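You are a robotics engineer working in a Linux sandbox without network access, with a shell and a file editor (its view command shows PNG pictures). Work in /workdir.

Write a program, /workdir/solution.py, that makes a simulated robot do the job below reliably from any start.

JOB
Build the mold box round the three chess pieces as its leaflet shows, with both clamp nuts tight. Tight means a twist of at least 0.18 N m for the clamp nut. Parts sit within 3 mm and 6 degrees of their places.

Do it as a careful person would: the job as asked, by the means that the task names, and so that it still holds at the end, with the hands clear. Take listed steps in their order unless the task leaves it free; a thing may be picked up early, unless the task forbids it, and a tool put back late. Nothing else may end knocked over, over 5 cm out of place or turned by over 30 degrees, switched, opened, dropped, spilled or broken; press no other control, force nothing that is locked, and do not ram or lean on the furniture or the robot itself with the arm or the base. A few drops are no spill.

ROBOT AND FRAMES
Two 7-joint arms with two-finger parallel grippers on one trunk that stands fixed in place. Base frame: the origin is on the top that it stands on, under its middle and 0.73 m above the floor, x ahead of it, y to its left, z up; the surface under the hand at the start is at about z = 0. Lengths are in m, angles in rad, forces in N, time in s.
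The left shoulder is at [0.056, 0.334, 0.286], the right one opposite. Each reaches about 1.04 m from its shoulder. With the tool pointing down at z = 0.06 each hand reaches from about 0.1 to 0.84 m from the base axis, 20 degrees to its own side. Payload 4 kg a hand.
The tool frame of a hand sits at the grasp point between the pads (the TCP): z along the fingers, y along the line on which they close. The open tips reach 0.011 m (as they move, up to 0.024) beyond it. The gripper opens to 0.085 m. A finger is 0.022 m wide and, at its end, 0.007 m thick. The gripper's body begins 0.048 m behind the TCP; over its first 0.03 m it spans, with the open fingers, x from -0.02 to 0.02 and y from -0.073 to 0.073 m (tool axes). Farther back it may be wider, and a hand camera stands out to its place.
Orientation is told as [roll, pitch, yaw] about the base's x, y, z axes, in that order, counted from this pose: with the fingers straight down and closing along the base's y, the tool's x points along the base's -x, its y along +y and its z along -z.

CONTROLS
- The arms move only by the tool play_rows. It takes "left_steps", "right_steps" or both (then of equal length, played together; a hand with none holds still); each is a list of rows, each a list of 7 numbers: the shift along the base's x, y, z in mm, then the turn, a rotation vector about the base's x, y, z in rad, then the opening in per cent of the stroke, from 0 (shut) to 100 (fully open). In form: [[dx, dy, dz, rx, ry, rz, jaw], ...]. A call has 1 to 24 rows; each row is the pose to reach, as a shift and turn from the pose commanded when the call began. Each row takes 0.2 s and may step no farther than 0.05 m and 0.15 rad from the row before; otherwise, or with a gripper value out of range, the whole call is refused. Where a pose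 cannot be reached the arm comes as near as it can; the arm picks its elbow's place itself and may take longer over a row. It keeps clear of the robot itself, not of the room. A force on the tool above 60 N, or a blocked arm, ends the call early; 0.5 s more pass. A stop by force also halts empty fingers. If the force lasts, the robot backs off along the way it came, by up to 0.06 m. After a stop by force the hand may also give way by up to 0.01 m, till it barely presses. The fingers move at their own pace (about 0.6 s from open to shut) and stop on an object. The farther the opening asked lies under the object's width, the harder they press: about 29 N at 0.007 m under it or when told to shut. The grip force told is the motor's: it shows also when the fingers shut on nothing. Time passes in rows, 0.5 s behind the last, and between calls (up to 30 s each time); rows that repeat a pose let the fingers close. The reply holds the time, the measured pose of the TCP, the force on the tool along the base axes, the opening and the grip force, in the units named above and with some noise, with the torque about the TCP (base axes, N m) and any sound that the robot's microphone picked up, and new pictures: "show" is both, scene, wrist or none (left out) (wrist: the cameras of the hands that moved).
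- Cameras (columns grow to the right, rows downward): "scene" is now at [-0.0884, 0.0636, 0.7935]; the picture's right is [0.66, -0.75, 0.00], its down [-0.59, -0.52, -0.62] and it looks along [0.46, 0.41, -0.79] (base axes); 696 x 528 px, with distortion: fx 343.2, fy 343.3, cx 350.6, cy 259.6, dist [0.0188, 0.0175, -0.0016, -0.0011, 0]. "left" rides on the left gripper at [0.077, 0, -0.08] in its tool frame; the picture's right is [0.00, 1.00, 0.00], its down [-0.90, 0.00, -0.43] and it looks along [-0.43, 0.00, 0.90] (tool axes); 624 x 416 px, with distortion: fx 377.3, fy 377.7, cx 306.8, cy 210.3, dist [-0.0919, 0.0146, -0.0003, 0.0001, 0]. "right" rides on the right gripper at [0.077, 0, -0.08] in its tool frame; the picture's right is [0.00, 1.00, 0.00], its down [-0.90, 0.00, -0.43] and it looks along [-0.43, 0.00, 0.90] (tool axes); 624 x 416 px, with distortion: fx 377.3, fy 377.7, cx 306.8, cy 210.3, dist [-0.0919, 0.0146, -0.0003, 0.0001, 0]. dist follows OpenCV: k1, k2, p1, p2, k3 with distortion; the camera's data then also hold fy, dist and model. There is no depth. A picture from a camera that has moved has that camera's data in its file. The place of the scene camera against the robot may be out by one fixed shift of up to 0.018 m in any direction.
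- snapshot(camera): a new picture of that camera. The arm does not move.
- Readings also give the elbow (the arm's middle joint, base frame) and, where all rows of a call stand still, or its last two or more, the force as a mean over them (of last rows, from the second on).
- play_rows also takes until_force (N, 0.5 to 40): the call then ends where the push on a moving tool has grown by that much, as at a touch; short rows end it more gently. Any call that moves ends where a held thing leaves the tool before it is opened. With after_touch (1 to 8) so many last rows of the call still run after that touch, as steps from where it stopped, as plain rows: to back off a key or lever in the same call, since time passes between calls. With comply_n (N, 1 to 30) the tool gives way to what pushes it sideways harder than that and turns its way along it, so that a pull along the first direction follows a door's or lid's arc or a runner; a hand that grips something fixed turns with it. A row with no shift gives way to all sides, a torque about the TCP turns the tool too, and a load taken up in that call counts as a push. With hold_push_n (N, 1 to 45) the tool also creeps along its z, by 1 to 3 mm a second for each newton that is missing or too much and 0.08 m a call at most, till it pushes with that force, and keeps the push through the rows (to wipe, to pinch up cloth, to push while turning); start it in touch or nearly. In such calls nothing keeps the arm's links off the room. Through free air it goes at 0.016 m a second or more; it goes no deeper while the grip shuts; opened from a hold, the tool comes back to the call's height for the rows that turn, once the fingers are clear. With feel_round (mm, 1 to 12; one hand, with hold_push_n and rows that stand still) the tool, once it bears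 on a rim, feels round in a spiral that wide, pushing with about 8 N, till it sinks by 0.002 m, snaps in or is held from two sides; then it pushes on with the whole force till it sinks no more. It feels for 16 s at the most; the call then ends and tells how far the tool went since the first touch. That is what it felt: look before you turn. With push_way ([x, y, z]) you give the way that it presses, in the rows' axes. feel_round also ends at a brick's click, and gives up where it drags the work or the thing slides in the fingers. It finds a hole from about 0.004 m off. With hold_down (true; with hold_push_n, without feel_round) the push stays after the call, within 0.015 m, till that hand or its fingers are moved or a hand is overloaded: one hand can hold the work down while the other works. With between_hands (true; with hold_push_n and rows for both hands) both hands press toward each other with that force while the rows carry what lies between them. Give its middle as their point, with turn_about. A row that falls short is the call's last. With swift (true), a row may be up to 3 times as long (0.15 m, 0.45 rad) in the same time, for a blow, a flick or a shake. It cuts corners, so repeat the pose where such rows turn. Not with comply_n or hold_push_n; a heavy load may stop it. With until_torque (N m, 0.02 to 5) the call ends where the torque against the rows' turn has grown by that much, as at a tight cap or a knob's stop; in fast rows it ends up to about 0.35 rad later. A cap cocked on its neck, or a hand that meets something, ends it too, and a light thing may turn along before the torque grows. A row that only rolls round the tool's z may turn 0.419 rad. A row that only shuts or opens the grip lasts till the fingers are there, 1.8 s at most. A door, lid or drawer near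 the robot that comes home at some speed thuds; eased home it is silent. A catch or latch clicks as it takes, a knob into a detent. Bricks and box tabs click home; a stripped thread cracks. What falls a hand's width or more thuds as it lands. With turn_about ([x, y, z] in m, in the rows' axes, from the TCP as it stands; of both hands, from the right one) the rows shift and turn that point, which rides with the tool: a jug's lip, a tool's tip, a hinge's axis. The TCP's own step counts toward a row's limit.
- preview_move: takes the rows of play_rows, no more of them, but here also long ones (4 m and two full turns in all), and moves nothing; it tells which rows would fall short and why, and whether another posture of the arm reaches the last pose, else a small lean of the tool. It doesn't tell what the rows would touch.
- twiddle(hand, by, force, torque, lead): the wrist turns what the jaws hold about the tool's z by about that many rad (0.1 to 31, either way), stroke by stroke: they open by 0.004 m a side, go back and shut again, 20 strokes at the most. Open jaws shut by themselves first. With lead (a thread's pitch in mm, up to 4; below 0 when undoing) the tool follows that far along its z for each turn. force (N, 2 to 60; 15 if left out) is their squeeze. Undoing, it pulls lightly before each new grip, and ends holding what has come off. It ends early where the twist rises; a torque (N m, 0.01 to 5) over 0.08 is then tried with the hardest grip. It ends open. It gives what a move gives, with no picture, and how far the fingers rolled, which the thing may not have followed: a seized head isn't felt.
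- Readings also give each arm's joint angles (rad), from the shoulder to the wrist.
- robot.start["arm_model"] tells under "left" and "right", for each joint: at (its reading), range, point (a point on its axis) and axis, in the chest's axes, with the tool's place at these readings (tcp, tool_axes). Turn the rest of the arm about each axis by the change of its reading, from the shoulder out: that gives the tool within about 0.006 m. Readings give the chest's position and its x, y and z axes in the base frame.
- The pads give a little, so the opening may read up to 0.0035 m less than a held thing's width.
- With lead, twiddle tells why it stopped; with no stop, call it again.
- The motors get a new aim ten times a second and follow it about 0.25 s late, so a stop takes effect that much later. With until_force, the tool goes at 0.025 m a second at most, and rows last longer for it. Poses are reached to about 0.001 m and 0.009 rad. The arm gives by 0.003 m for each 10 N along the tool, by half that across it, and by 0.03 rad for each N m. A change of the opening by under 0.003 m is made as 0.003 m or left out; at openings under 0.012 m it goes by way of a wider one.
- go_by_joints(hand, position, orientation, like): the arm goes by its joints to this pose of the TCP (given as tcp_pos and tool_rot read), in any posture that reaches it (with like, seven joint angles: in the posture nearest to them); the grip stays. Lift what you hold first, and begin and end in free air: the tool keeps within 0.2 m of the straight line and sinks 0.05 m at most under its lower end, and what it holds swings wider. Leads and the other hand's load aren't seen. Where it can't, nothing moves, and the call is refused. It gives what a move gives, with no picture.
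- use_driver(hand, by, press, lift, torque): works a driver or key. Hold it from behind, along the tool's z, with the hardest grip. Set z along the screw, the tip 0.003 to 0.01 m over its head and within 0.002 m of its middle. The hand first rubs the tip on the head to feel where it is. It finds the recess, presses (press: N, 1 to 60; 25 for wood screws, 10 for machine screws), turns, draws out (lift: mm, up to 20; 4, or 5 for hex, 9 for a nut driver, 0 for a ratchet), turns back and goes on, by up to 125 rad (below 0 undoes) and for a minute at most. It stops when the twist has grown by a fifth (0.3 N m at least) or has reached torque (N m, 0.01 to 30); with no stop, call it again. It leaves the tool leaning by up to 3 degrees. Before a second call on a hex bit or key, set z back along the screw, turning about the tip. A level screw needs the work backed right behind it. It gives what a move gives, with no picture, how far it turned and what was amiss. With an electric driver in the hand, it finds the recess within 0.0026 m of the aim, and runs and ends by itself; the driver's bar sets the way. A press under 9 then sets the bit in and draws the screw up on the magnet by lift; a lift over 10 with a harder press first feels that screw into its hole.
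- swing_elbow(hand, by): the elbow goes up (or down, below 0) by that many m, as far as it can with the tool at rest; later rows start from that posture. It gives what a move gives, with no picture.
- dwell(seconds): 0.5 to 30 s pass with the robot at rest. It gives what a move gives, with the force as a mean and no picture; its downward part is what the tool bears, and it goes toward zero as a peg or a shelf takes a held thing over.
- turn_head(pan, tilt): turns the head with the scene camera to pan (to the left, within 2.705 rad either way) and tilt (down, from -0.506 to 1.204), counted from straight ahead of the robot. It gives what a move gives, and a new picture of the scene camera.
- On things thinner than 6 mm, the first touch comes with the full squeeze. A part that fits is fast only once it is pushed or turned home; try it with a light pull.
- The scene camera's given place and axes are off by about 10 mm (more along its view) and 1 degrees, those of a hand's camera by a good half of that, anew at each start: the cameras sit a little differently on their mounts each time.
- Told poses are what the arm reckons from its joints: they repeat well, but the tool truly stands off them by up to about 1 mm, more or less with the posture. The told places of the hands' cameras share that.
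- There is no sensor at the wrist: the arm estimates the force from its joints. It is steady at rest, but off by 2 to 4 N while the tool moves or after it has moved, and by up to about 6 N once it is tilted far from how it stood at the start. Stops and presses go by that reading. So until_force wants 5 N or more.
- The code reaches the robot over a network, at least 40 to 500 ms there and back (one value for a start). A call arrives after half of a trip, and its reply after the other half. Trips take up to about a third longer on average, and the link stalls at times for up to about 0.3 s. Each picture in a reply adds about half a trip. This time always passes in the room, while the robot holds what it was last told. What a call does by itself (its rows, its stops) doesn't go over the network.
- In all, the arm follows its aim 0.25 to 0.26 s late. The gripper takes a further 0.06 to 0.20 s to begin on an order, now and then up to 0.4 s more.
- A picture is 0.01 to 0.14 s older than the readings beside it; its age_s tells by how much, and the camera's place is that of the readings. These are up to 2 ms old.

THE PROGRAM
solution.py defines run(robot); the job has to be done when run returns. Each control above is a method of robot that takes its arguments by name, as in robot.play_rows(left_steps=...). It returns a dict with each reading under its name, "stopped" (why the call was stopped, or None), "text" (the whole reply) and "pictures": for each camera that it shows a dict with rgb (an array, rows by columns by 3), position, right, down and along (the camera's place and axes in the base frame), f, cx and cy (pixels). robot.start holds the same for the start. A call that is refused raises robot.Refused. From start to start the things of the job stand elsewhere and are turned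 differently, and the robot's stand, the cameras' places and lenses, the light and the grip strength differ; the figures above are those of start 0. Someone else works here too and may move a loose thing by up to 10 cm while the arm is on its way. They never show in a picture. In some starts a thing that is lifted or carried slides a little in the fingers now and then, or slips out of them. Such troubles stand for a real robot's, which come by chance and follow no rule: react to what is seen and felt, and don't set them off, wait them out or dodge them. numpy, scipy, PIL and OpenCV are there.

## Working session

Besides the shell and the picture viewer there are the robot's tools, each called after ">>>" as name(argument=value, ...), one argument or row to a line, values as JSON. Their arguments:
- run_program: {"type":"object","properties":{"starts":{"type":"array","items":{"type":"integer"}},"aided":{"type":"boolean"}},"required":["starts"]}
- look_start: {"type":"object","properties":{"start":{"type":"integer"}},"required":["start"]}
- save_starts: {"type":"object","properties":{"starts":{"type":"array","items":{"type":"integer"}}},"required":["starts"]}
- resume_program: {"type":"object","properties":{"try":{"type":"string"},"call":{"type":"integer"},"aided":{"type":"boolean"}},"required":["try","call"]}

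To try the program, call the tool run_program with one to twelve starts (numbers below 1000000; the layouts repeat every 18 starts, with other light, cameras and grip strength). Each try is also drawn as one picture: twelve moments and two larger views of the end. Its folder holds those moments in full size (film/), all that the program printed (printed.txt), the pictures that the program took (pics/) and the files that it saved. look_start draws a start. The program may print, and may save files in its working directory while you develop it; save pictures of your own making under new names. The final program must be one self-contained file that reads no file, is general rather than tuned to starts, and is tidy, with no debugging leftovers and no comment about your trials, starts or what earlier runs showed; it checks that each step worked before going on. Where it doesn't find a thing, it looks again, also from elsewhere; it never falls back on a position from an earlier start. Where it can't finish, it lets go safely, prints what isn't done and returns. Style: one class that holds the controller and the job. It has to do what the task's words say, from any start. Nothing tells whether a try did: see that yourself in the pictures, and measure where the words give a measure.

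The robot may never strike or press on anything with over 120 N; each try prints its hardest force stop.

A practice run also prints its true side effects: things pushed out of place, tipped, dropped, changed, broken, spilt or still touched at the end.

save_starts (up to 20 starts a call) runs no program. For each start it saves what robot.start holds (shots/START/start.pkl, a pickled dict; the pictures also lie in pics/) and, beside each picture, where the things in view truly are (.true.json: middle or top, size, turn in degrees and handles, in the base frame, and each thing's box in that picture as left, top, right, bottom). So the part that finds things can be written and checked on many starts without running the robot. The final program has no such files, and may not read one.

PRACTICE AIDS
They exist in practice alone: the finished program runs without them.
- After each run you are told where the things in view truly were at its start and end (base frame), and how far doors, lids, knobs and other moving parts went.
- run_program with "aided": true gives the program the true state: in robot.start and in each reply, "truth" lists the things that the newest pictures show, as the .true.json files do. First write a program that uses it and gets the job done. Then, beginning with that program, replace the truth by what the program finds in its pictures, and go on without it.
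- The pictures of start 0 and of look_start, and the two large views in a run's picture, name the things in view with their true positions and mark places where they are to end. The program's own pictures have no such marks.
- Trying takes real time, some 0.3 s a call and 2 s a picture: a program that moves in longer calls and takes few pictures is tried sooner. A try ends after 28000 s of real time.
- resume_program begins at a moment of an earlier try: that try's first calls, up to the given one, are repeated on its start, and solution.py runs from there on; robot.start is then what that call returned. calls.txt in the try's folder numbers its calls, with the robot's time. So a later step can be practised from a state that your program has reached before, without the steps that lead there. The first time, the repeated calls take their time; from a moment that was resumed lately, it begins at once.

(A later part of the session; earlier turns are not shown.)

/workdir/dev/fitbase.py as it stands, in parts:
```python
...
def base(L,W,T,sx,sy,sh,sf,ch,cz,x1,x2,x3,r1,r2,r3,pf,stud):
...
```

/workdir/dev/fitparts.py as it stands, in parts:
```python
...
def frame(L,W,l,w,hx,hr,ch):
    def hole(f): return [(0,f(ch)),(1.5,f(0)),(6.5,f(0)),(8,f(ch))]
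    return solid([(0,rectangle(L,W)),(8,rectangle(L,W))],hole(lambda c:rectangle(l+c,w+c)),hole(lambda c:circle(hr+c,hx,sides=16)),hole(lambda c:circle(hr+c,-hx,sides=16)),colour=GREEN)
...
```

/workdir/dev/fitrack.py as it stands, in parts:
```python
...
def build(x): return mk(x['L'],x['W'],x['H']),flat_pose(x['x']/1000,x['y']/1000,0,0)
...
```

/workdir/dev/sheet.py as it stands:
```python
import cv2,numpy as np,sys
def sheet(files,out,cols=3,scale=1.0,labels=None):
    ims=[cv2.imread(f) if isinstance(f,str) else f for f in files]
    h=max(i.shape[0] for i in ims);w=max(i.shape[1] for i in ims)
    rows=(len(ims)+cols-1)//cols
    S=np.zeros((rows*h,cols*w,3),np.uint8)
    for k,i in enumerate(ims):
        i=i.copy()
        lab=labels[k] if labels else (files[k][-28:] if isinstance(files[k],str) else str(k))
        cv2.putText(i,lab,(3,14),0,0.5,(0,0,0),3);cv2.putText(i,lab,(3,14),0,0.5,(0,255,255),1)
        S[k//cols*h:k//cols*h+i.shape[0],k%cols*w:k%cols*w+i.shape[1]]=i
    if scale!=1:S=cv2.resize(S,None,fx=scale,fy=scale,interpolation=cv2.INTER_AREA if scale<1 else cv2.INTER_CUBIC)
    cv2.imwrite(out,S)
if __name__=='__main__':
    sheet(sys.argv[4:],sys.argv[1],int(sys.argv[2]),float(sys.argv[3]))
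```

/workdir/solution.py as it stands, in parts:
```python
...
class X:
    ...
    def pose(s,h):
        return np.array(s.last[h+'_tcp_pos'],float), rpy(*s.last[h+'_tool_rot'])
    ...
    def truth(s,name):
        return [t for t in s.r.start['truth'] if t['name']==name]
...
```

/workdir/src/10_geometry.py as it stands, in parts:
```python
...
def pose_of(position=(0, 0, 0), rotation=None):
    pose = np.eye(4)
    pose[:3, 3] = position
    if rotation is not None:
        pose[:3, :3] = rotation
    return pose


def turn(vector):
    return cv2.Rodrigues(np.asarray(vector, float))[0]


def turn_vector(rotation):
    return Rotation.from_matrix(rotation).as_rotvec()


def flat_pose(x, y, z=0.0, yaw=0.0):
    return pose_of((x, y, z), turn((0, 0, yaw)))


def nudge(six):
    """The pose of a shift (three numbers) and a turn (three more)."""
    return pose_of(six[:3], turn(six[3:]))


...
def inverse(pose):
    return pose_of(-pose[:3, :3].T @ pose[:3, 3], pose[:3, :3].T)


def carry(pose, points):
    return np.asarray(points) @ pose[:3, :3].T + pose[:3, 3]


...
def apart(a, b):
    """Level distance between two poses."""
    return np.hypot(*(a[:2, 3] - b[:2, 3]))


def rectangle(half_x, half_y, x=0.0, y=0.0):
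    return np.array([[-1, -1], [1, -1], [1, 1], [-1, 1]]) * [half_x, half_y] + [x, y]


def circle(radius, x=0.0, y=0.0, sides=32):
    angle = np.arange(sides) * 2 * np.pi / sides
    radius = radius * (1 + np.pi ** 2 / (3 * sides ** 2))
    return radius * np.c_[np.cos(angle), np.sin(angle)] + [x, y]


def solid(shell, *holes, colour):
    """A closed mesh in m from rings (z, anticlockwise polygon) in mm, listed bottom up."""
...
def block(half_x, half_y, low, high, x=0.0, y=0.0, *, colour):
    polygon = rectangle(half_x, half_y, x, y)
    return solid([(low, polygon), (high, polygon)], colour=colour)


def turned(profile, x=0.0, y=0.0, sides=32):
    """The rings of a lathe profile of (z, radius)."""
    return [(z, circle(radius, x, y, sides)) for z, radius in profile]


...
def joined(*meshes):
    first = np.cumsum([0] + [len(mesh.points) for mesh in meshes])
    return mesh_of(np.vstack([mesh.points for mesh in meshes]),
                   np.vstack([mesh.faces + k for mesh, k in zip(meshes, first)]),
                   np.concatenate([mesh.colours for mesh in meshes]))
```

View /workdir/v/a.png

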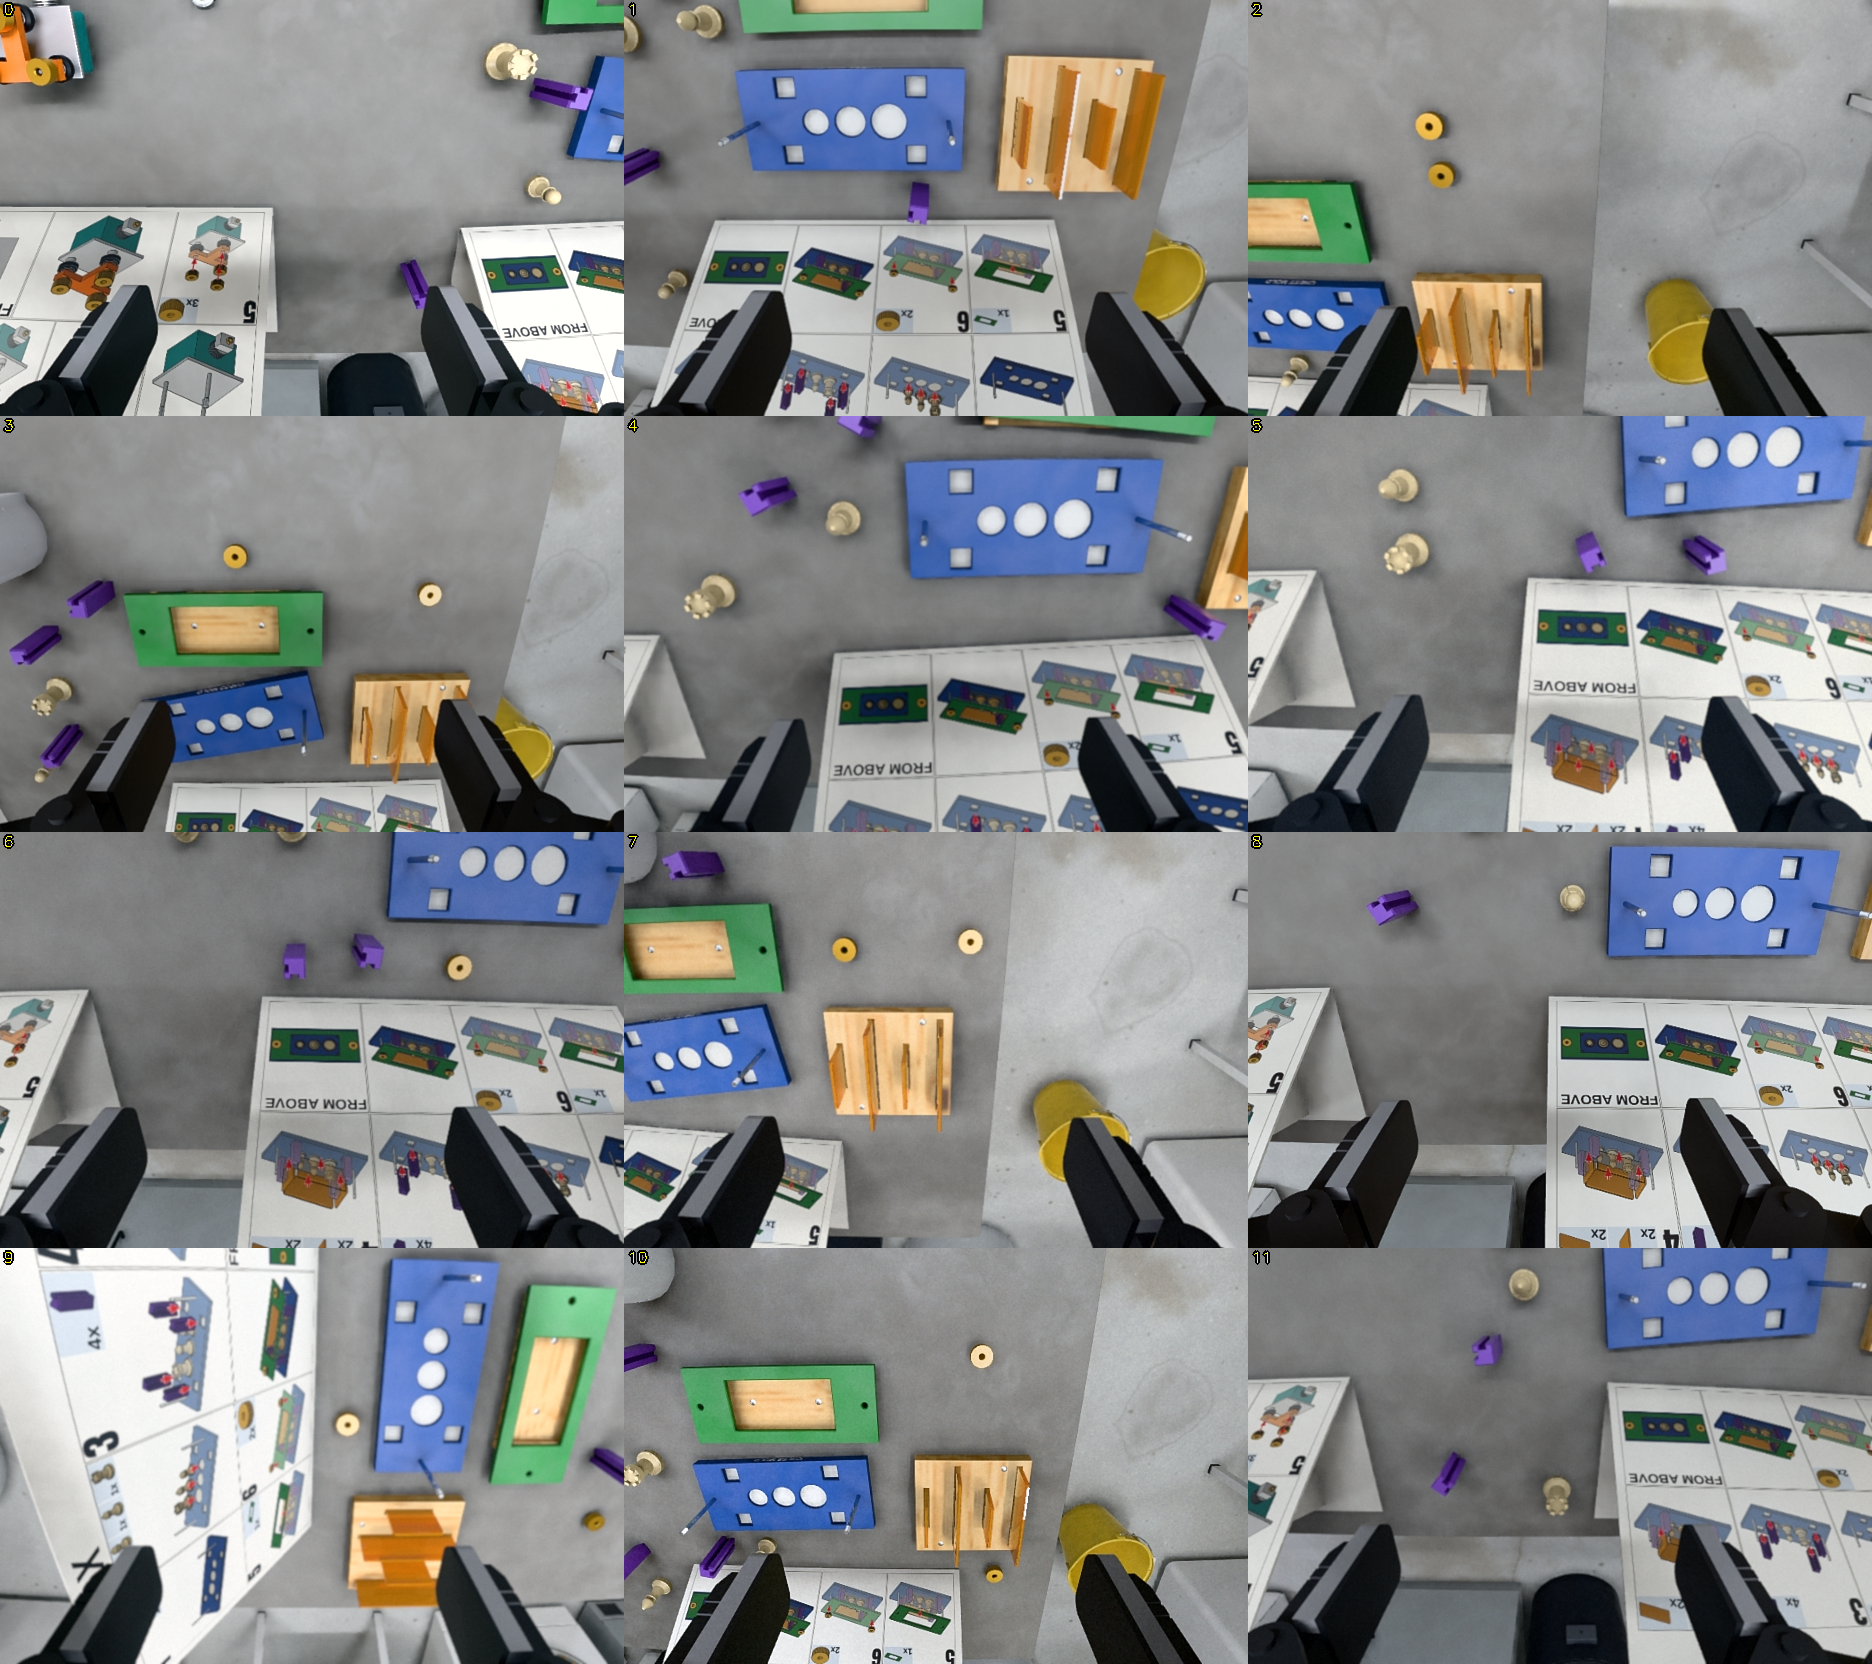

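```bash
cd /workdir
cat > src/00_head.py <<'E'
"""Builds the mold box round the three chess pieces.

The order is the leaflet's: chess pieces, corner posts, walls, top frame, clamp nuts.
Parts are found by their colour and measured by fitting their outlines in the pictures
of the hand cameras, which are first calibrated on the mold base. Each part is looked at
before it is taken, again in the hand over its seat, and once more after it is let go.
"""
from itertools import product
from types import SimpleNamespace

import cv2
import numpy as np
from scipy.optimize import least_squares
from scipy.spatial import Delaunay
from scipy.spatial.transform import Rotation

E
cat > src/20_models.py <<'E'


def surface_points(mesh, spacing=0.003):
    points = []
    for a, b, c in mesh.points[mesh.faces]:
        steps = int(np.linalg.norm([b - a, c - a, c - b], axis=1).max() / spacing) + 1
        u, v = np.array(np.triu_indices(steps + 1))[:, :, None] / steps
        points.append(a + u * (b - a) + (1 - v) * (c - a))
    points = np.vstack(points)
    return points[np.unique(np.round(points / spacing), axis=0, return_index=True)[1]]


# ----------------------------------------------------------------------------
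# The kit. Shapes are given in mm, with the origin in the middle of the underside.
# ----------------------------------------------------------------------------

BLUE, WHITE, PURPLE, GREEN, IVORY, YELLOW, ORANGE, WOOD, STEEL, BLACK, PAPER = range(11)

BASE_TOP, POCKET_FLOOR, SOCKET_FLOOR, WALL_TOP, FRAME_TOP, STUD_TOP = 14, 9, 6, 76, 84, 97
SOCKET_X, SOCKET_Y, STUD_X = 68, 36, 102
POCKETS = {"rook": (-39, 18.25), "bishop": (2, 15.75), "pawn": (39, 13.25)}
CORNERS = ((-1, -1), (1, -1), (1, 1), (-1, 1))
RACK_SLOTS = (("short wall", -60), ("long wall", -20), ("short wall", 20), ("long wall", 60))
RACK_FLOOR, RACK_TOP = 4, 18


def base_mesh():
    holes, floors = [], []
    for a, b in CORNERS:
        at = (a * SOCKET_X, b * SOCKET_Y)
        holes.append([(z, rectangle(half, half, *at))
                      for z, half in ((0, 10.1), (BASE_TOP - 1.5, 10.1), (BASE_TOP, 11.3))])
        floors.append(block(10.1, 10.1, 1, SOCKET_FLOOR, *at, colour=WHITE))
    for x, radius in POCKETS.values():
        holes.append(turned([(0, radius), (BASE_TOP - 1.5, radius), (BASE_TOP, radius + 1.2)], x))
        floors.append(solid(turned([(1, radius), (POCKET_FLOOR, radius)], x), colour=WHITE))
    studs = [solid(turned([(BASE_TOP, 3.3), (STUD_TOP, 3.3)], x, sides=8), colour=STEEL)
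             for x in (-STUD_X, STUD_X)]
    slab = solid([(z, rectangle(118, 54)) for z in (0, BASE_TOP)], *holes, colour=BLUE)
    return joined(slab, *floors, *studs)


def post_mesh():
    """A post with its grooves toward +x and +y."""
    def section(h, g):
        return np.array([(-h, -h), (h, -h), (h, -g), (5, -g), (5, g), (h, g),
                         (h, h), (g, h), (g, 5), (-g, 5), (-g, h), (-h, h)], float)
    return solid([(0, section(9.3, 3)), (1.5, section(9.9, 3)), (66.3, section(9.9, 3)),
                  (68.7, section(8.6, 4.2))], colour=PURPLE)


def wall_mesh(half):
    rings = ((0, half - 1, 1.7), (1.5, half, 2.5), (60.5, half, 2.5), (62, half - 1, 1.7))
    return solid([(z, rectangle(x, y)) for z, x, y in rings], colour=ORANGE)


def frame_mesh():
    bevel = ((0, 1.2), (1.5, 0), (6.5, 0), (8, 1.2))
    window = [(z, rectangle(63.8 + more, 32 + more)) for z, more in bevel]
    bores = [turned([(z, 3.35 + more) for z, more in bevel], x, sides=12) for x in (-STUD_X, STUD_X)]
    return solid([(z, rectangle(116, 48)) for z in (0, 8)], window, *bores, colour=GREEN)


def leaflet_mesh():
    """A leaflet that leans back from its foot on the x axis toward +y."""
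    return solid([(0, rectangle(210, 96, 0, 96)), (265, rectangle(210, 2, 0, 134))], colour=PAPER)


def piece_mesh(*profile):
    return solid(turned(profile, sides=20), colour=IVORY)


def kind_of(mesh, width=0, holds=(), deep=0, spins=1, turns=1, room=0, spacing=0.003):
    """A kind of thing and how it is held.

    width: between the pads; holds: points that the pads close on, `deep` above their tips;
    spins: ways for the hand to face; turns: ways that it fits its seat; room: extra opening.
    """
    low, high = mesh.points.min(0), mesh.points.max(0)
    return SimpleNamespace(
        mesh=mesh, cloud=surface_points(mesh, spacing), colour=mesh.colours[0],
        middle=(low + high) / 2, half=(high - low) / 2, width=width / 1000, deep=deep / 1000,
        holds=np.array(holds) / 1000, spins=spins, turns=turns, room=room / 1000)


ANY = 24
KINDS = {
    "base": kind_of(base_mesh(), spacing=0.004),
    "rack": kind_of(block(72, 75, 0, RACK_TOP, colour=WOOD), spacing=0.005),
    "leaflet": kind_of(leaflet_mesh(), spacing=0.012),
    "rook": kind_of(piece_mesh((0, 18), (7, 18), (8, 17), (12, 10.8), (36, 9.5), (36.2, 13.4),
                               (44, 13.4), (47, 12)), 27, [(0, 0, 41)], 11, ANY, ANY, 18),
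    "bishop": kind_of(piece_mesh((0, 15.5), (7, 15.5), (8, 14.5), (12, 9.6), (33.2, 4.8), (33.4, 8.9),
                                 (35, 8.9), (35.2, 4.5), (40.6, 8.4), (43.6, 8.4), (55, 1.8)),
                      18, [(0, 0, 37)], 11, ANY, ANY, 18),
    "pawn": kind_of(piece_mesh((0, 13), (7, 13), (8, 12), (12, 8.4), (27.2, 4.4), (27.4, 8.9), (29, 8.9),
                               (29.2, 4), (31.8, 6.6), (34.7, 7.8), (38.1, 7.8), (41, 6.6), (43.2, 4.2),
                               (44.4, 1.4)), 18, [(0, 0, 31)], 11, ANY, ANY, 18),
    "post": kind_of(post_mesh(), 20, [(0, 0, 57)], 12, 4, 1, 18),
    "long wall": kind_of(wall_mesh(62.5), 5, [(0, 0, 54)], 9, 2, 2, 18),
    "short wall": kind_of(wall_mesh(30.5), 5, [(0, 0, 54)], 6, 2, 2, 18),
    "frame": kind_of(frame_mesh(), 16, [(x, y, 4) for x in (0, -22, 22, -42, 42) for y in (-40, 40)],
                     3.3, 2, 2, 16),
    "nut": kind_of(solid(turned([(0, 13), (14, 13)], sides=24),
                         turned([(0, 4), (1.5, 3), (12.5, 3), (14, 4)], sides=12), colour=YELLOW),
                   26, [(0, 0, 7)], 4, ANY, ANY, 16),
}


def seat_of(kind, x, y, z, quarter_turns, mouth):
    """A part's place on the base, and how far above that place it first meets its guide."""
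    return SimpleNamespace(kind=kind, pose=flat_pose(x / 1000, y / 1000, z / 1000, quarter_turns * np.pi / 2),
                           depth=(mouth - z) / 1000, part=None)


def leaflet_steps():
    return [
        [seat_of(kind, x, 0, POCKET_FLOOR, 0, BASE_TOP) for kind, (x, _) in POCKETS.items()],
        [seat_of("post", a * SOCKET_X, b * SOCKET_Y, SOCKET_FLOOR, k, BASE_TOP)
         for k, (a, b) in enumerate(CORNERS)],
        [seat_of("short wall", x, 0, BASE_TOP, 1, WALL_TOP - 1) for x in (-SOCKET_X, SOCKET_X)]
        + [seat_of("long wall", 0, y, BASE_TOP, 0, WALL_TOP - 1) for y in (-SOCKET_Y, SOCKET_Y)],
        [seat_of("frame", 0, 0, WALL_TOP, 0, STUD_TOP)],
        [seat_of("nut", x, 0, FRAME_TOP, 0, STUD_TOP) for x in (-STUD_X, STUD_X)],
    ]
E
cat > src/30_arm.py <<'E'


# ----------------------------------------------------------------------------
# Gripper and arm
# ----------------------------------------------------------------------------

HANDS = ("left", "right")
STROKE = 0.085
CAMERA_AT = np.array([0.077, 0.0, -0.08])
CAMERA_LOOKS = np.array([-0.43, 0.0, 0.903])


def tip_reach(opening):
    """How far the finger tips stand beyond the TCP."""
    return np.sqrt(0.0575 ** 2 - (opening / 2 - 0.0057) ** 2) - 0.033


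def gripper_boxes(opening):
    """The gripper as boxes (middle, half size) in the tool frame; the fingers come first."""
    inner, tip = opening * 500, tip_reach(opening) * 1000
    finger = [(11, inner, inner + 7.5, tip - 38, tip), (8, inner + 7, inner + 14, tip - 40, tip - 9),
              (14, inner, inner + 32, tip - 58, tip - 38)]
    spans = [(-x, x, side * a, side * b, low, high) for x, a, b, low, high in finger for side in (-1, 1)]
    spans += [(-20, 20, -max(66, inner + 32), max(66, inner + 32), -95, min(tip - 58, -40)),
              (-45, 45, -45, 45, -330, -80), (-62, -38, -18, 18, -112, -68),
              (40, 104, -20, 20, -115, -70), (40, 95, -48, 48, -162, -132)]
    spans = np.array(spans).reshape(-1, 3, 2) / 1000
    return spans.mean(2), np.abs(np.diff(spans)[..., 0]) / 2


def finger_mesh(opening):
    middles, halves = (1000 * array[:6] for array in gripper_boxes(opening))
    return joined(*(block(h[0] + 1, h[1] + 0.5, m[2] - h[2], m[2] + h[2] + 1, m[0], m[1], colour=BLACK)
                    for m, h in zip(middles, halves)))


def box_gap(pose, boxes, cloud, within=0.04):
    """The least distance, up to `within`, between points and boxes that ride on a pose."""
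    middles, halves = boxes
    points = carry(inverse(pose), cloud)
    near = (points > (middles - halves).min(0) - within) & (points < (middles + halves).max(0) + within)
    beyond = np.abs(points[near.all(1)][:, None] - middles) - halves
    gaps = np.linalg.norm(np.maximum(beyond, 0), axis=2) + np.minimum(beyond.max(2), 0)
    return gaps.min(initial=within)


def lowest(pose, boxes):
    middles, halves = boxes
    return (carry(pose, middles)[:, 2] - halves @ np.abs(pose[2, :3])).min()


def tool_rotation(yaw, pitch=0.0, roll=0.0):
    return Rotation.from_euler("xyz", (roll, pitch, yaw)).as_matrix() @ TOOL_DOWN


def tool_angles(pose):
    """Roll, pitch and yaw as the robot tells them."""
    return Rotation.from_matrix(pose[:3, :3] @ TOOL_DOWN).as_euler("xyz")


def arm_of(model, chest):
    points = carry(chest, model["point"])
    axes = np.array(model["axis"]) @ chest[:3, :3].T
    tool = chest @ pose_of(model["tcp"], Rotation.from_matrix(np.array(model["tool_axes"]).T).as_matrix())
    return SimpleNamespace(at=np.array(model["at"]), limits=np.array(model["range"]), points=points,
                           axes=axes / np.linalg.norm(axes, axis=1)[:, None], tool=tool, shoulder=points[1])


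def forward(arm, joints):
    """The tool's pose and its Jacobian."""
    rotation, shift, points, axes = np.eye(3), np.zeros(3), [], []
    for point, axis, angle in zip(arm.points, arm.axes, joints - arm.at):
        points.append(rotation @ point + shift)
        axes.append(rotation @ axis)
        rotation = rotation @ turn(axis * angle)
        shift = points[-1] - rotation @ point
    tool = pose_of(shift, rotation) @ arm.tool
    return tool, np.vstack([np.cross(axes, tool[:3, 3] - np.array(points)).T, np.array(axes).T])


def follow(arm, joints, pose, rounds, mobility=np.ones(7)):
    """The joints that reach a pose by the least motion, or None."""
    for _ in range(rounds):
        tool, jacobian = forward(arm, joints)
        error = np.r_[pose[:3, 3] - tool[:3, 3], cv2.Rodrigues(pose[:3, :3] @ tool[:3, :3].T)[0][:, 0]]
        if np.abs(error).max() < 0.001:
            return joints
        jacobian = jacobian * mobility
        step = jacobian.T @ np.linalg.solve(jacobian @ jacobian.T + 1e-4 * np.eye(6), error)
        joints = joints + step * min(1, 0.6 / np.abs(step).max())
    return None


def slack(arm, joints):
    """How far the joints are from their ends; a nearly straight elbow counts as an end."""
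    if joints is None:
        return -1.0
    return min((joints - arm.limits[:, 0]).min(), (arm.limits[:, 1] - joints).min(), (joints[3] - 0.2) / 2)


def upright_posture(arm, pose):
    """The joints for a pose with the elbow up, or None."""
    wrist = pose[:3, 3] - pose[:3, 2] * np.linalg.norm(arm.points[5] - arm.tool[:3, 3]) - arm.shoulder
    if not 0.235 < np.linalg.norm(wrist) < 0.735:
        return None
    bearing, way = np.arctan2(wrist[1], wrist[0]), np.sign(arm.axes[0, 2])
    seed = [way * bearing, 0.6, 0, 1.6, 0, 0.95, np.pi - way * (bearing - tool_angles(pose)[2])]
    joints = follow(arm, np.array(seed), pose, 25, np.array([1, 1, 0, 1, 1, 1, 1]))
    return None if joints is None else (joints + np.pi) % (2 * np.pi) - np.pi


def route(start, goal, height, extra_turn, pivot=None):
    """Poses up to a height, across (straight, or round a pivot) and down to the goal."""
    first, last = tool_angles(start), tool_angles(goal)
    last[2] = first[2] + (last[2] - first[2] + np.pi) % (2 * np.pi) - np.pi + extra_turn
    a, b = (np.r_[pose[:2, 3], max(height, pose[2, 3])] for pose in (start, goal))
    path = line(start, pose_of(a, start[:3, :3]))
    count = int(max(np.linalg.norm(b - a) / 0.012, np.abs(last - first).max() / 0.06)) + 1
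    for t in np.arange(1, count + 1) / count:
        at = a + t * (b - a)
        if pivot is not None:
            u, v = (complex(*(end[:2] - pivot[:2])) for end in (a, b))
            spot = np.exp(np.log(u) + t * (np.log(v) - np.log(u)))
            at[:2] = pivot[:2] + [spot.real, spot.imag]
        path.append(pose_of(at, tool_rotation(*(first + t * (last - first))[::-1])))
    return path + line(path[-1], goal)[1:]


def between(a, b, t):
    rotation = turn(t * turn_vector(b[:3, :3] @ a[:3, :3].T)) @ a[:3, :3]
    return pose_of(a[:3, 3] + t * (b[:3, 3] - a[:3, 3]), rotation)


def step_between(a, b):
    """The shift and the turn from one pose to another, in base axes."""
    return np.r_[b[:3, 3] - a[:3, 3], turn_vector(b[:3, :3] @ a[:3, :3].T)]


def line(start, goal):
    step = step_between(start, goal)
    count = int(max(np.linalg.norm(step[:3]) / 0.012, np.linalg.norm(step[3:]) / 0.06)) + 1
    return [between(start, goal, t) for t in np.arange(count + 1) / count]


def paced(path, stride, eased):
    """One pose per row along a path, at most `stride` m and 0.125 rad apart."""
    steps = np.array([step_between(a, b) for a, b in zip(path, path[1:])])
    cost = np.maximum(np.linalg.norm(steps[:, :3], axis=1) / stride, np.linalg.norm(steps[:, 3:], axis=1) / 0.125)
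    marks = np.r_[0, np.cumsum(cost + 1e-6)]
    speeds = np.ones(int(np.ceil(marks[-1])))
    if eased:
        speeds = np.r_[0.4, speeds, 0.4]
    places = np.interp(np.cumsum(speeds) / speeds.sum() * marks[-1], marks, np.arange(len(path)))
    lows = np.minimum(places.astype(int), len(path) - 2)
    return [between(path[k], path[k + 1], at - k) for k, at in zip(lows, places)]
E
cat > src/40_vision.py <<'E'


# ----------------------------------------------------------------------------
# Vision. A body is a pair (mesh, pose); a view is a picture without distortion.
# ----------------------------------------------------------------------------

# The mix of red, green and blue that falls off at the rim of each colour.
EDGE_KEYS = {BLUE: (-1, 0, 1), WHITE: (1, 0, 0), PURPLE: (0.8, -1, 0.2), GREEN: (-0.5, 1, -0.5),
             IVORY: (1, 0, -1), YELLOW: (1, 0, -1), ORANGE: (1, -0.5, -0.5), WOOD: (1, 0, -1)}
# Least hue, greatest hue and least saturation.
HUES = {BLUE: (205, 240, 0.3), PURPLE: (246, 290, 0.22), GREEN: (105, 160, 0.2), IVORY: (32, 58, 0.12),
        YELLOW: (32, 58, 0.16), ORANGE: (18, 42, 0.35), WOOD: (18, 45, 0.2)}


def white_balanced(rgb):
    """The picture with its commonest near-grey made grey."""
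    sample = cv2.blur(rgb, (5, 5))[::4, ::4].reshape(-1, 3)
    sample = sample[(sample.min(1) > 35) & (sample.max(1) < 240)]
    casts, cast = np.log(sample / sample[:, 1:2]), np.zeros(3)
    for radius in (0.22, 0.12, 0.07, 0.05, 0.04):
        near = casts[np.linalg.norm(casts - cast, axis=1) < radius]
        if len(near) > 50:
            cast = np.median(near, axis=0)
    return rgb / np.exp(cast).astype("f4")


def view_of(picture):
    height, width = picture["rgb"].shape[:2]
    f, border = picture["f"], np.array([28, 18])
    lens = np.array([[f, 0, picture["cx"]], [0, picture.get("fy", f), picture["cy"]], [0, 0, 1]])
    centre = lens[:2, 2] + border
    u, v = cv2.initUndistortRectifyMap(
        lens, np.array(picture.get("dist", np.zeros(5)), float), None,
        np.array([[f, 0, centre[0]], [0, f, centre[1]], [0, 0, 1]]),
        (width + 2 * border[0], height + 2 * border[1]), cv2.CV_32FC1)
    rgb = cv2.remap(white_balanced(picture["rgb"].astype("f4")), u, v, cv2.INTER_CUBIC,
                    borderMode=cv2.BORDER_REPLICATE)
    axes = np.array([picture["right"], picture["down"], picture["along"]]).T
    told = pose_of(picture["position"], Rotation.from_matrix(axes).as_matrix())
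    hsv = cv2.cvtColor(cv2.GaussianBlur(np.maximum(rgb, 0), (0, 0), 0.9) / 255, cv2.COLOR_RGB2HSV)
    return SimpleNamespace(rgb=rgb, hsv=hsv, f=f, centre=centre, told=told, pose=told, fingers=[],
                           valid=(u > 1) & (u < width - 2) & (v > 1) & (v < height - 2))


def colour_mask(view, colour):
    low, high, vivid = HUES[colour]
    hue, saturation, value = np.moveaxis(view.hsv, 2, 0)
    return (hue > low) & (hue < high) & (saturation > vivid) & (saturation * value > 0.035) & view.valid


def flatten(view, points):
    """Pixels of points in the camera's frame."""
    return points[..., :2] / np.maximum(points[..., 2:], 1e-3) * view.f + view.centre


def project(view, points):
    return flatten(view, carry(inverse(view.pose), points))


def on_level(view, pixel, z):
    ray = view.pose[:3, :3] @ np.r_[(np.asarray(pixel) - view.centre) / view.f, 1]
    return view.pose[:3, 3] + ray * (z - view.pose[2, 3]) / min(ray[2], -0.05)


def sample(image, pixels):
    grid = pixels.astype("f4")
    return cv2.remap(image.astype("f4", copy=False), grid[..., 0], grid[..., 1], cv2.INTER_LINEAR)


def front_faces(view, bodies):
    """The triangles that face the camera, in its frame, and their colours."""
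    corners = np.concatenate([carry(inverse(view.pose) @ pose, mesh.points)[mesh.faces] for mesh, pose in bodies])
    front = np.linalg.det(corners) < -1e-14
    return corners[front], np.concatenate([mesh.colours for mesh, _ in bodies])[front]


def first_hit(view, corners, pixels):
    """For each pixel the nearest triangle (or -1) and its depth."""
    flat = flatten(view, corners)
    near = np.flatnonzero(((flat.max(1) >= pixels.min(0)) & (flat.min(1) <= pixels.max(0))).all(1)
                          | (corners[..., 2].min(1) < 0.001))
    if not len(near):
        return np.full(len(pixels), -1), np.full(len(pixels), np.inf)
    rays = np.c_[(pixels - view.centre) / view.f, np.ones(len(pixels))].astype("f4")
    maps = np.linalg.inv(corners[near]).astype("f4")
    a, b, c = (rays @ maps[:, :, k].T for k in range(3))
    nearness = (a + b + c) * ((a >= 0) & (b >= 0) & (c >= 0))
    best = nearness.max(1)
    return np.where(best > 0, near[nearness.argmax(1)], -1), 1 / np.maximum(best, 1e-6)


def silhouette(view, bodies):
    mask = np.zeros(view.valid.shape, "u1")
    if bodies:
        corners = front_faces(view, bodies)[0]
        corners = corners[corners[..., 2].min(1) > 0.01]
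        for triangle in np.round(flatten(view, corners) * 8).astype("i4"):
            cv2.fillConvexPoly(mask, triangle, 1, shift=3)
    return mask > 0


def outline(view, mesh, pose, others, count=260):
    """Points on a body's rim that are in sight, with the outward normal in the picture."""
    points = carry(inverse(view.pose) @ pose, mesh.points)
    front = np.linalg.det(points[mesh.faces]) < 0
    a, b, face, other = mesh.edges.T
    rim = (front[face] != front[other]) & (np.minimum(points[a, 2], points[b, 2]) > 0.03)
    rim &= np.isin(mesh.colours[face], list(EDGE_KEYS))
    a, b, colour = np.where(front[face], a, b)[rim], np.where(front[face], b, a)[rim], mesh.colours[face[rim]]
    run = flatten(view, points[b]) - flatten(view, points[a])
    length = np.hypot(*run.T) + 1e-9
    spacing = np.clip(length.sum() / (3 * count), 1.5, 5.0)
    along = np.arange(spacing / 2, length.sum(), spacing)
    k = np.searchsorted(np.cumsum(length), along)
    t = 1 + (along - np.cumsum(length)[k]) / length[k]
    t = (t * points[a[k], 2] / (t * points[a[k], 2] + (1 - t) * points[b[k], 2]))[:, None]
    spots = points[a[k]] * (1 - t) + points[b[k]] * t
    pixels = flatten(view, spots)
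    inside = ((pixels > 5) & (pixels < np.array(view.valid.shape[::-1]) - 6)).all(1)
    k, spots, pixels = k[inside], spots[inside], pixels[inside]
    normals, seen = np.c_[-run[k, 1], run[k, 0]] / length[k, None], np.ones(len(k), bool)
    if len(k):
        corners, colours = front_faces(view, [(mesh, pose)] + others + view.fingers)
        colours = np.r_[colours, -1]
        seen = first_hit(view, corners, pixels + 0.05 * normals)[1] > spots[:, 2] - 0.001
        for offset in (-2, -1, 1, 3):
            beside = pixels + offset * normals
            there = colours[first_hit(view, corners, beside)[0]]
            seen &= ((there == colour[k]) == (offset < 0)) & (there != STEEL) & (there != BLACK)
            seen &= view.valid[beside[:, 1].astype(int), beside[:, 0].astype(int)]
    return SimpleNamespace(points=carry(inverse(pose) @ view.pose, spots[seen]), pixels=pixels[seen],
                           normals=normals[seen], colours=colour[k][seen])


def find_edges(view, rim, reach):
    """How far along its normal each rim point has an edge in the picture, and how clear that is."""
    steps = np.arange(-reach - 1.5, reach + 1.51, 0.5)
    lines = rim.pixels[:, None] + steps[:, None] * rim.normals[:, None]
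    sideways = (rim.normals[:, ::-1] * [1, -1])[:, None]
    profiles = np.mean([sample(view.rgb, lines + side * sideways) for side in (-1.2, 0, 1.2)], axis=0)
    key = np.einsum("nsc,nc->ns", profiles, np.array([EDGE_KEYS[colour] for colour in rim.colours]))
    drop = (key[:, :-4] + key[:, 1:-3] - key[:, 3:-1] - key[:, 4:]) / 2
    before, here, after, offsets = drop[:, :-2], drop[:, 1:-1], drop[:, 2:], steps[3:-3]
    peaks = np.where((here >= before) & (here > after), here, 0)
    best = np.arange(len(key)), (peaks * np.exp(-0.5 * (offsets / reach) ** 2)).argmax(1)
    bend = np.minimum(before[best] - 2 * here[best] + after[best], -1e-6)
    offset = offsets[best[1]] + np.clip(0.25 * (before[best] - after[best]) / bend, -0.25, 0.25)
    return offset, np.clip((peaks[best] - 3) / 8, 0, 1)


def fit(views, mesh, pose, doubt, others=(), reaches=(8, 4, 2.5), axes=None):
    """Moves a body till its rim lies on the edges in the pictures.

    doubt: how far it may be from `pose` (three shifts and three turns, about the pose `axes`).
    The result's support is the share of the rim that the pictures bear out.
    """
    axes = pose_of(pose[:3, 3]) if axes is None else axes
    local, state = inverse(axes) @ pose, np.zeros(7)
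    scale = np.r_[doubt, 0.25]
    result = SimpleNamespace(pose=pose, support=0.0, count=0, miss=np.inf)
    for reach in reaches:
        rows, offsets, weights = [], [], []
        for view in views:
            rim = outline(view, mesh, result.pose, list(others))
            if len(rim.pixels):
                offset, weight = find_edges(view, rim, reach)
                seen = carry(inverse(view.pose) @ result.pose, rim.points)
                pull = np.c_[rim.normals, -(rim.normals * seen[:, :2]).sum(1) / seen[:, 2]] * view.f / seen[:, 2:]
                pull = pull @ (view.pose[:3, :3].T @ axes[:3, :3])
                lever = carry(inverse(axes) @ result.pose, rim.points) - state[:3]
                rows.append(np.c_[pull, np.cross(lever, pull), rim.colours != WHITE])
                offsets.append(offset - state[6] * (rim.colours != WHITE))
                weights.append(weight)
        if sum(map(len, rows)) < 12:
            return SimpleNamespace(pose=pose, support=0.0, count=0, miss=np.inf)
        rows, offsets, weights = np.vstack(rows) * scale, np.concatenate(offsets), np.concatenate(weights)
        trust, step = min(1.0, 60 / len(rows)) / 0.3 ** 2, np.zeros(7)
        for width in np.geomspace(reach, max(0.5, reach / 5), 5):
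            robust = trust * weights / (1 + ((offsets - rows @ step) / width) ** 2) ** 2
            step = np.linalg.solve((rows.T * robust) @ rows + np.eye(7), (rows.T * robust) @ offsets - state / scale)
        state = state + step * scale
        misses = np.abs(offsets - rows @ step)
        result = SimpleNamespace(pose=axes @ nudge(state[:6]) @ local, count=len(rows),
                                 support=np.mean((misses < 1.0) & (weights > 0.2)),
                                 miss=np.mean(np.where(weights > 0.2, np.minimum(misses, 2), 2)))
    return result


def doubt_of(level, height, tilt, yaw):
    """Doubts in mm and degrees as the six numbers that `fit` takes."""
    return np.r_[np.array([level, level, height]) / 1000, np.radians([tilt, tilt, yaw])]


def overlap(view, mesh, pose, others=()):
    """The share of a body's pixels in sight that have its colour, and how many are in sight."""
    mine = silhouette(view, [(mesh, pose)]) & view.valid
    pixels = np.argwhere(mine)[:, ::-1].astype(float)
    if len(pixels) < 10:
        return 0.0, 0
    some = pixels[::len(pixels) // 300 + 1]
    corners, colours = front_faces(view, [(mesh, pose)] + list(others) + view.fingers)
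    hit = first_hit(view, corners, some)[0]
    own = (hit >= 0) & (hit < len(front_faces(view, [(mesh, pose)])[0])) & (colours[hit] == mesh.colours[0])
    if own.sum() < 5:
        return 0.0, 0
    u, v = some[own].astype(int).T
    return colour_mask(view, mesh.colours[0])[v, u].mean(), int(own.mean() * len(pixels))


def match_flat(view, kind, top, others=(), cell=0.004):
    """The pose of a flat thing that agrees best with its colour seen from above, and the agreement."""
    known = view.valid & ~silhouette(view, list(others) + view.fingers)
    field = (2.0 * colour_mask(view, kind.colour) - 1) * known
    reach = np.arange(-0.7, 0.7, cell)
    middle = on_level(view, view.centre, top)
    ground = np.dstack(np.meshgrid(middle[0] + reach, middle[1] + reach, [top])).reshape(len(reach), -1, 3)
    field = sample(field, project(view, ground))
    half = int(np.hypot(*kind.half[:2]) / cell) + 6
    faces = kind.mesh.points[kind.mesh.faces[kind.mesh.colours == kind.colour]]
    faces = faces[np.abs(faces[..., 2] - faces[..., 2].max()).max(1) < 1e-6][..., :2]
    best = (-np.inf, None)
    for yaw in np.radians(np.arange(0, 180, 4)):
        shape = np.zeros((2 * half + 1,) * 2, "u1")
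        for triangle in (faces @ turn((0, 0, yaw))[:2, :2].T / cell + half) * 8:
            cv2.fillConvexPoly(shape, np.round(triangle).astype("i4"), 1, shift=3)
        border = cv2.dilate(shape, np.ones((9, 9))) - shape
        scores = cv2.matchTemplate(field, (shape / shape.sum() - border / border.sum()).astype("f4") / 2, cv2.TM_CCORR)
        v, u = np.unravel_index(scores.argmax(), scores.shape)
        if scores[v, u] > best[0]:
            best = (scores[v, u], flat_pose(*ground[v + half, u + half, :2], top - 2 * kind.half[2], yaw))
    return best[1], best[0]
E
cat > dev/build.sh <<'E'
#!/bin/bash
cd /workdir; cat src/*.py > solution.py; for h in "$@"; do cat dev/$h >> solution.py; done; python3 -c "import ast;ast.parse(open('solution.py').read())"
E
chmod +x dev/build.sh
cat > dev/lib.py <<'E'
import glob,json,pickle,sys,time
sys.path.insert(0,'/workdir/dev')
exec(''.join(open(f).read() for f in sorted(glob.glob('/workdir/src/*.py'))))
from sheet import sheet
np.set_printoptions(precision=4,suppress=True,linewidth=200)
def load_pic(path):
    p=json.load(open(path[:-4]+'.json')); p['rgb']=cv2.imread(path)[...,::-1].copy(); return p
def draw(view,bodies,others=(),scale=2,crop=False,size=400):
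    os_=[outline(view,m,p,list(others)) for m,p in bodies]
    px=np.vstack([o.pixels for o in os_]+[np.zeros((0,2))])
    im=np.clip(view.rgb[...,::-1],0,255).astype('u1')
    if crop and len(px):
        c=(px.max(0)+px.min(0))/2; s=max(40,np.ptp(px,axis=0).max()*0.6); scale=size/2/s
        im=cv2.warpAffine(im,np.array([[scale,0,size/2-c[0]*scale],[0,scale,size/2-c[1]*scale]]),(size,size),flags=cv2.INTER_CUBIC); px=(px-c)*scale+size/2
    else:
        im=cv2.resize(im,None,fx=scale,fy=scale,interpolation=cv2.INTER_CUBIC); px=(px+0.5)*scale-0.5
    for p in px: cv2.circle(im,tuple(np.round(p).astype(int)),1 if scale>1.3 else 0,(0,0,255),-1)
    return im
def show(pose): return f'{np.round(pose[:3,3]*1000,1)} {np.round(np.degrees(Rotation.from_matrix(pose[:3,:3]).as_euler("xyz")),1)}'
E
cat > dev/t1.py <<'E'
import time; t0=time.time()
from lib import *
print('load',time.time()-t0,{k:(len(v.mesh.faces),len(v.cloud)) for k,v in KINDS.items()})
log=pickle.load(open('/workdir/runs/004_start7/geo.pkl','rb'))
cal=nudge(np.array([6.26,-1.3,12.3,0.38,-0.04,-0.35])*([1e-3]*3+[np.pi/180]*3))
def tool(r,h): return pose_of(r[h+'_tcp_pos'],tool_rotation(*r[h+'_tool_rot'][::-1]))
ims=[]
for r,h,other in ((log[6],'left',0),(log[-1],'left',0),(log[-3],'right',1),(log[-2],'right',1)):
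    v=view_of(r['pictures'][h])
    if h=='left': v.pose=v.told@cal
    rr=r if 'left_tcp_pos' in r else None
    if rr is None:
        T=pose_of([0.4001,0.0996,0.2498],tool_rotation(1.57)); w=0.0088
    else: T=tool(r,'left'); w=r['left_gripper_width']
    if other:
        m,hh=gripper_boxes(w); mesh=joined(*(block(b[0],b[1],a[2]-b[2],a[2]+b[2],a[0],a[1],colour=BLACK) for a,b in zip(m*1000,hh*1000)))
    else: mesh=finger_mesh(w)
    s=silhouette(v,[(mesh,T)]); im=np.clip(255*(v.rgb[...,::-1].clip(0)/255)**0.6,0,255).astype('u1').copy()
    cv2.drawContours(im,cv2.findContours(s.astype('u1'),cv2.RETR_LIST,cv2.CHAIN_APPROX_NONE)[0],-1,(0,0,255),1); ims.append(im)
sheet(ims,'/workdir/v/a.png',2,1.2)
print(log[-1].keys())
d=pickle.load(open('/workdir/shots/7/start.pkl','rb'))
chest=pose_of(d['chest position'],np.array(d['chest axes']).T)
for h in HANDS:
    arm=arm_of(d['arm_model'][h],chest)
    for r in log[:22:7]:
        T=tool(r,h); q=np.array(r[h+'_joint angles']); t=time.time(); u=upright_posture(arm,T); print(h,step_between(forward(arm,q)[0],T),q,u,round(time.time()-t,4))
for s in (0,1,5,7,15):
    d=pickle.load(open(f'/workdir/shots/{s}/start.pkl','rb')); v=view_of(d['pictures']['scene'])
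    for k,z in (('base',0.014),('frame',0.02),('rack',0.018)):
        t=time.time(); p,sc=match_flat(v,KINDS[k],z); print(s,k,show(p),round(sc,2),round(time.time()-t,2))
E
cd dev; python3 t1.py
```

```text
load 0.5820744037628174 {'base': (1188, 4720), 'rack': (12, 2146), 'leaflet': (12, 2919), 'rook': (316, 714), 'bishop': (436, 550), 'pawn': (556, 450), 'post': (92, 710), 'long wall': (28, 2017), 'short wall': (28, 1006), 'frame': (248, 4220), 'nut': (192, 264)}
dict_keys(['stopped', 'text', 'taken', 'pictures'])
left [-0.0001  0.     -0.0003 -0.001   0.0002  0.0009] [ 0.127  0.885 -1.138  1.422  0.627  1.431  2.051] [ 0.6874  0.5974  0.      1.4496 -0.1007  1.268   2.6684] 0.0011
left [ 0.     -0.0006  0.     -0.0004 -0.0002 -0.0002] [ 0.733  0.543 -0.492  2.25   1.546  0.684  0.787] [1.1026 0.4824 0.     2.2617 1.4789 0.4339 0.8181] 0.0011
left [ 0.0006  0.0003 -0.      0.0004  0.0006  0.0006] [ 0.93   0.838 -0.75   1.559  0.644  1.     2.274] [ 1.3551  0.696   0.      1.5786 -0.0037  0.8627  2.7905] 0.0007
left [-0.0005 -0.     -0.0004  0.0001  0.0009  0.0004] [ 0.384  1.532 -2.061  1.585  1.29   2.047  3.058] [ 0.9462  0.5687  0.      1.61   -0.1145  1.1411 -2.0163] 0.0006
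right [ 0.0001  0.0002 -0.0002  0.0019  0.0001 -0.0003] [-1.604  0.651 -1.724  1.56   0.648  1.67   3.058] [-0.6496  0.1235  0.      1.5867 -0.0013  1.4298 -2.4933] 0.0008
right [ 0.0006  0.0007 -0.0001 -0.0001 -0.001   0.0003] [-1.604  0.653 -1.724  1.559  0.648  1.672  3.058] [-0.6492  0.1236  0.      1.587  -0.0013  1.4295 -2.4937] 0.0008
right [ 0.001   0.0006  0.0002  0.     -0.0018 -0.0003] [-1.604  0.653 -1.724  1.56   0.648  1.672  3.058] [-0.6489  0.1236  0.      1.5866 -0.0013  1.4298 -2.4941] 0.0007
right [ 0.0009  0.0005  0.0001  0.     -0.0018 -0.0003] [-1.604  0.653 -1.724  1.56   0.648  1.672  3.058] [-0.6492  0.1236  0.      1.587  -0.0013  1.4295 -2.4937] 0.0007
0 base [357.9 414.  -83. ] [ 0.  0. 88.] 0.83 0.06
0 frame [218.4 334.9  12. ] [ 0.  0. 96.] 0.64 0.05
0 rack [367.6 619.9   0. ] [ 0.  0. 84.] 0.64 0.05
1 base [370.4 404.4 -83. ] [ 0.  0. 92.] 0.8 0.06
1 frame [239.8 422.5  12. ] [ 0.  0. 88.] 0.62 0.05
1 rack [380.7 607.1   0. ] [ 0.  0. 76.] 0.58 0.05
5 base [370.9  53.8 -83. ] [ 0.  0. 76.] 0.84 0.06
5 frame [187.5  52.6  12. ] [ 0.  0. 84.] 0.79 0.05
5 rack [368.6 261.    0. ] [0. 0. 0.] 0.73 0.05
7 base [370.8   3.8 -83. ] [ 0.  0. 80.] 0.8 0.06
7 frame [231.8  19.3  12. ] [ 0.  0. 92.] 0.84 0.05
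7 rack [364.8 247.5   0. ] [0. 0. 0.] 0.83 0.04
15 base [411.6 -73.1 -83. ] [0. 0. 0.] 0.83 0.06
15 frame [427.9  67.2  12. ] [0. 0. 0.] 0.86 0.05
15 rack [633.2 -76.9   0. ] [ 0.  0. 92.] 0.72 0.05
```

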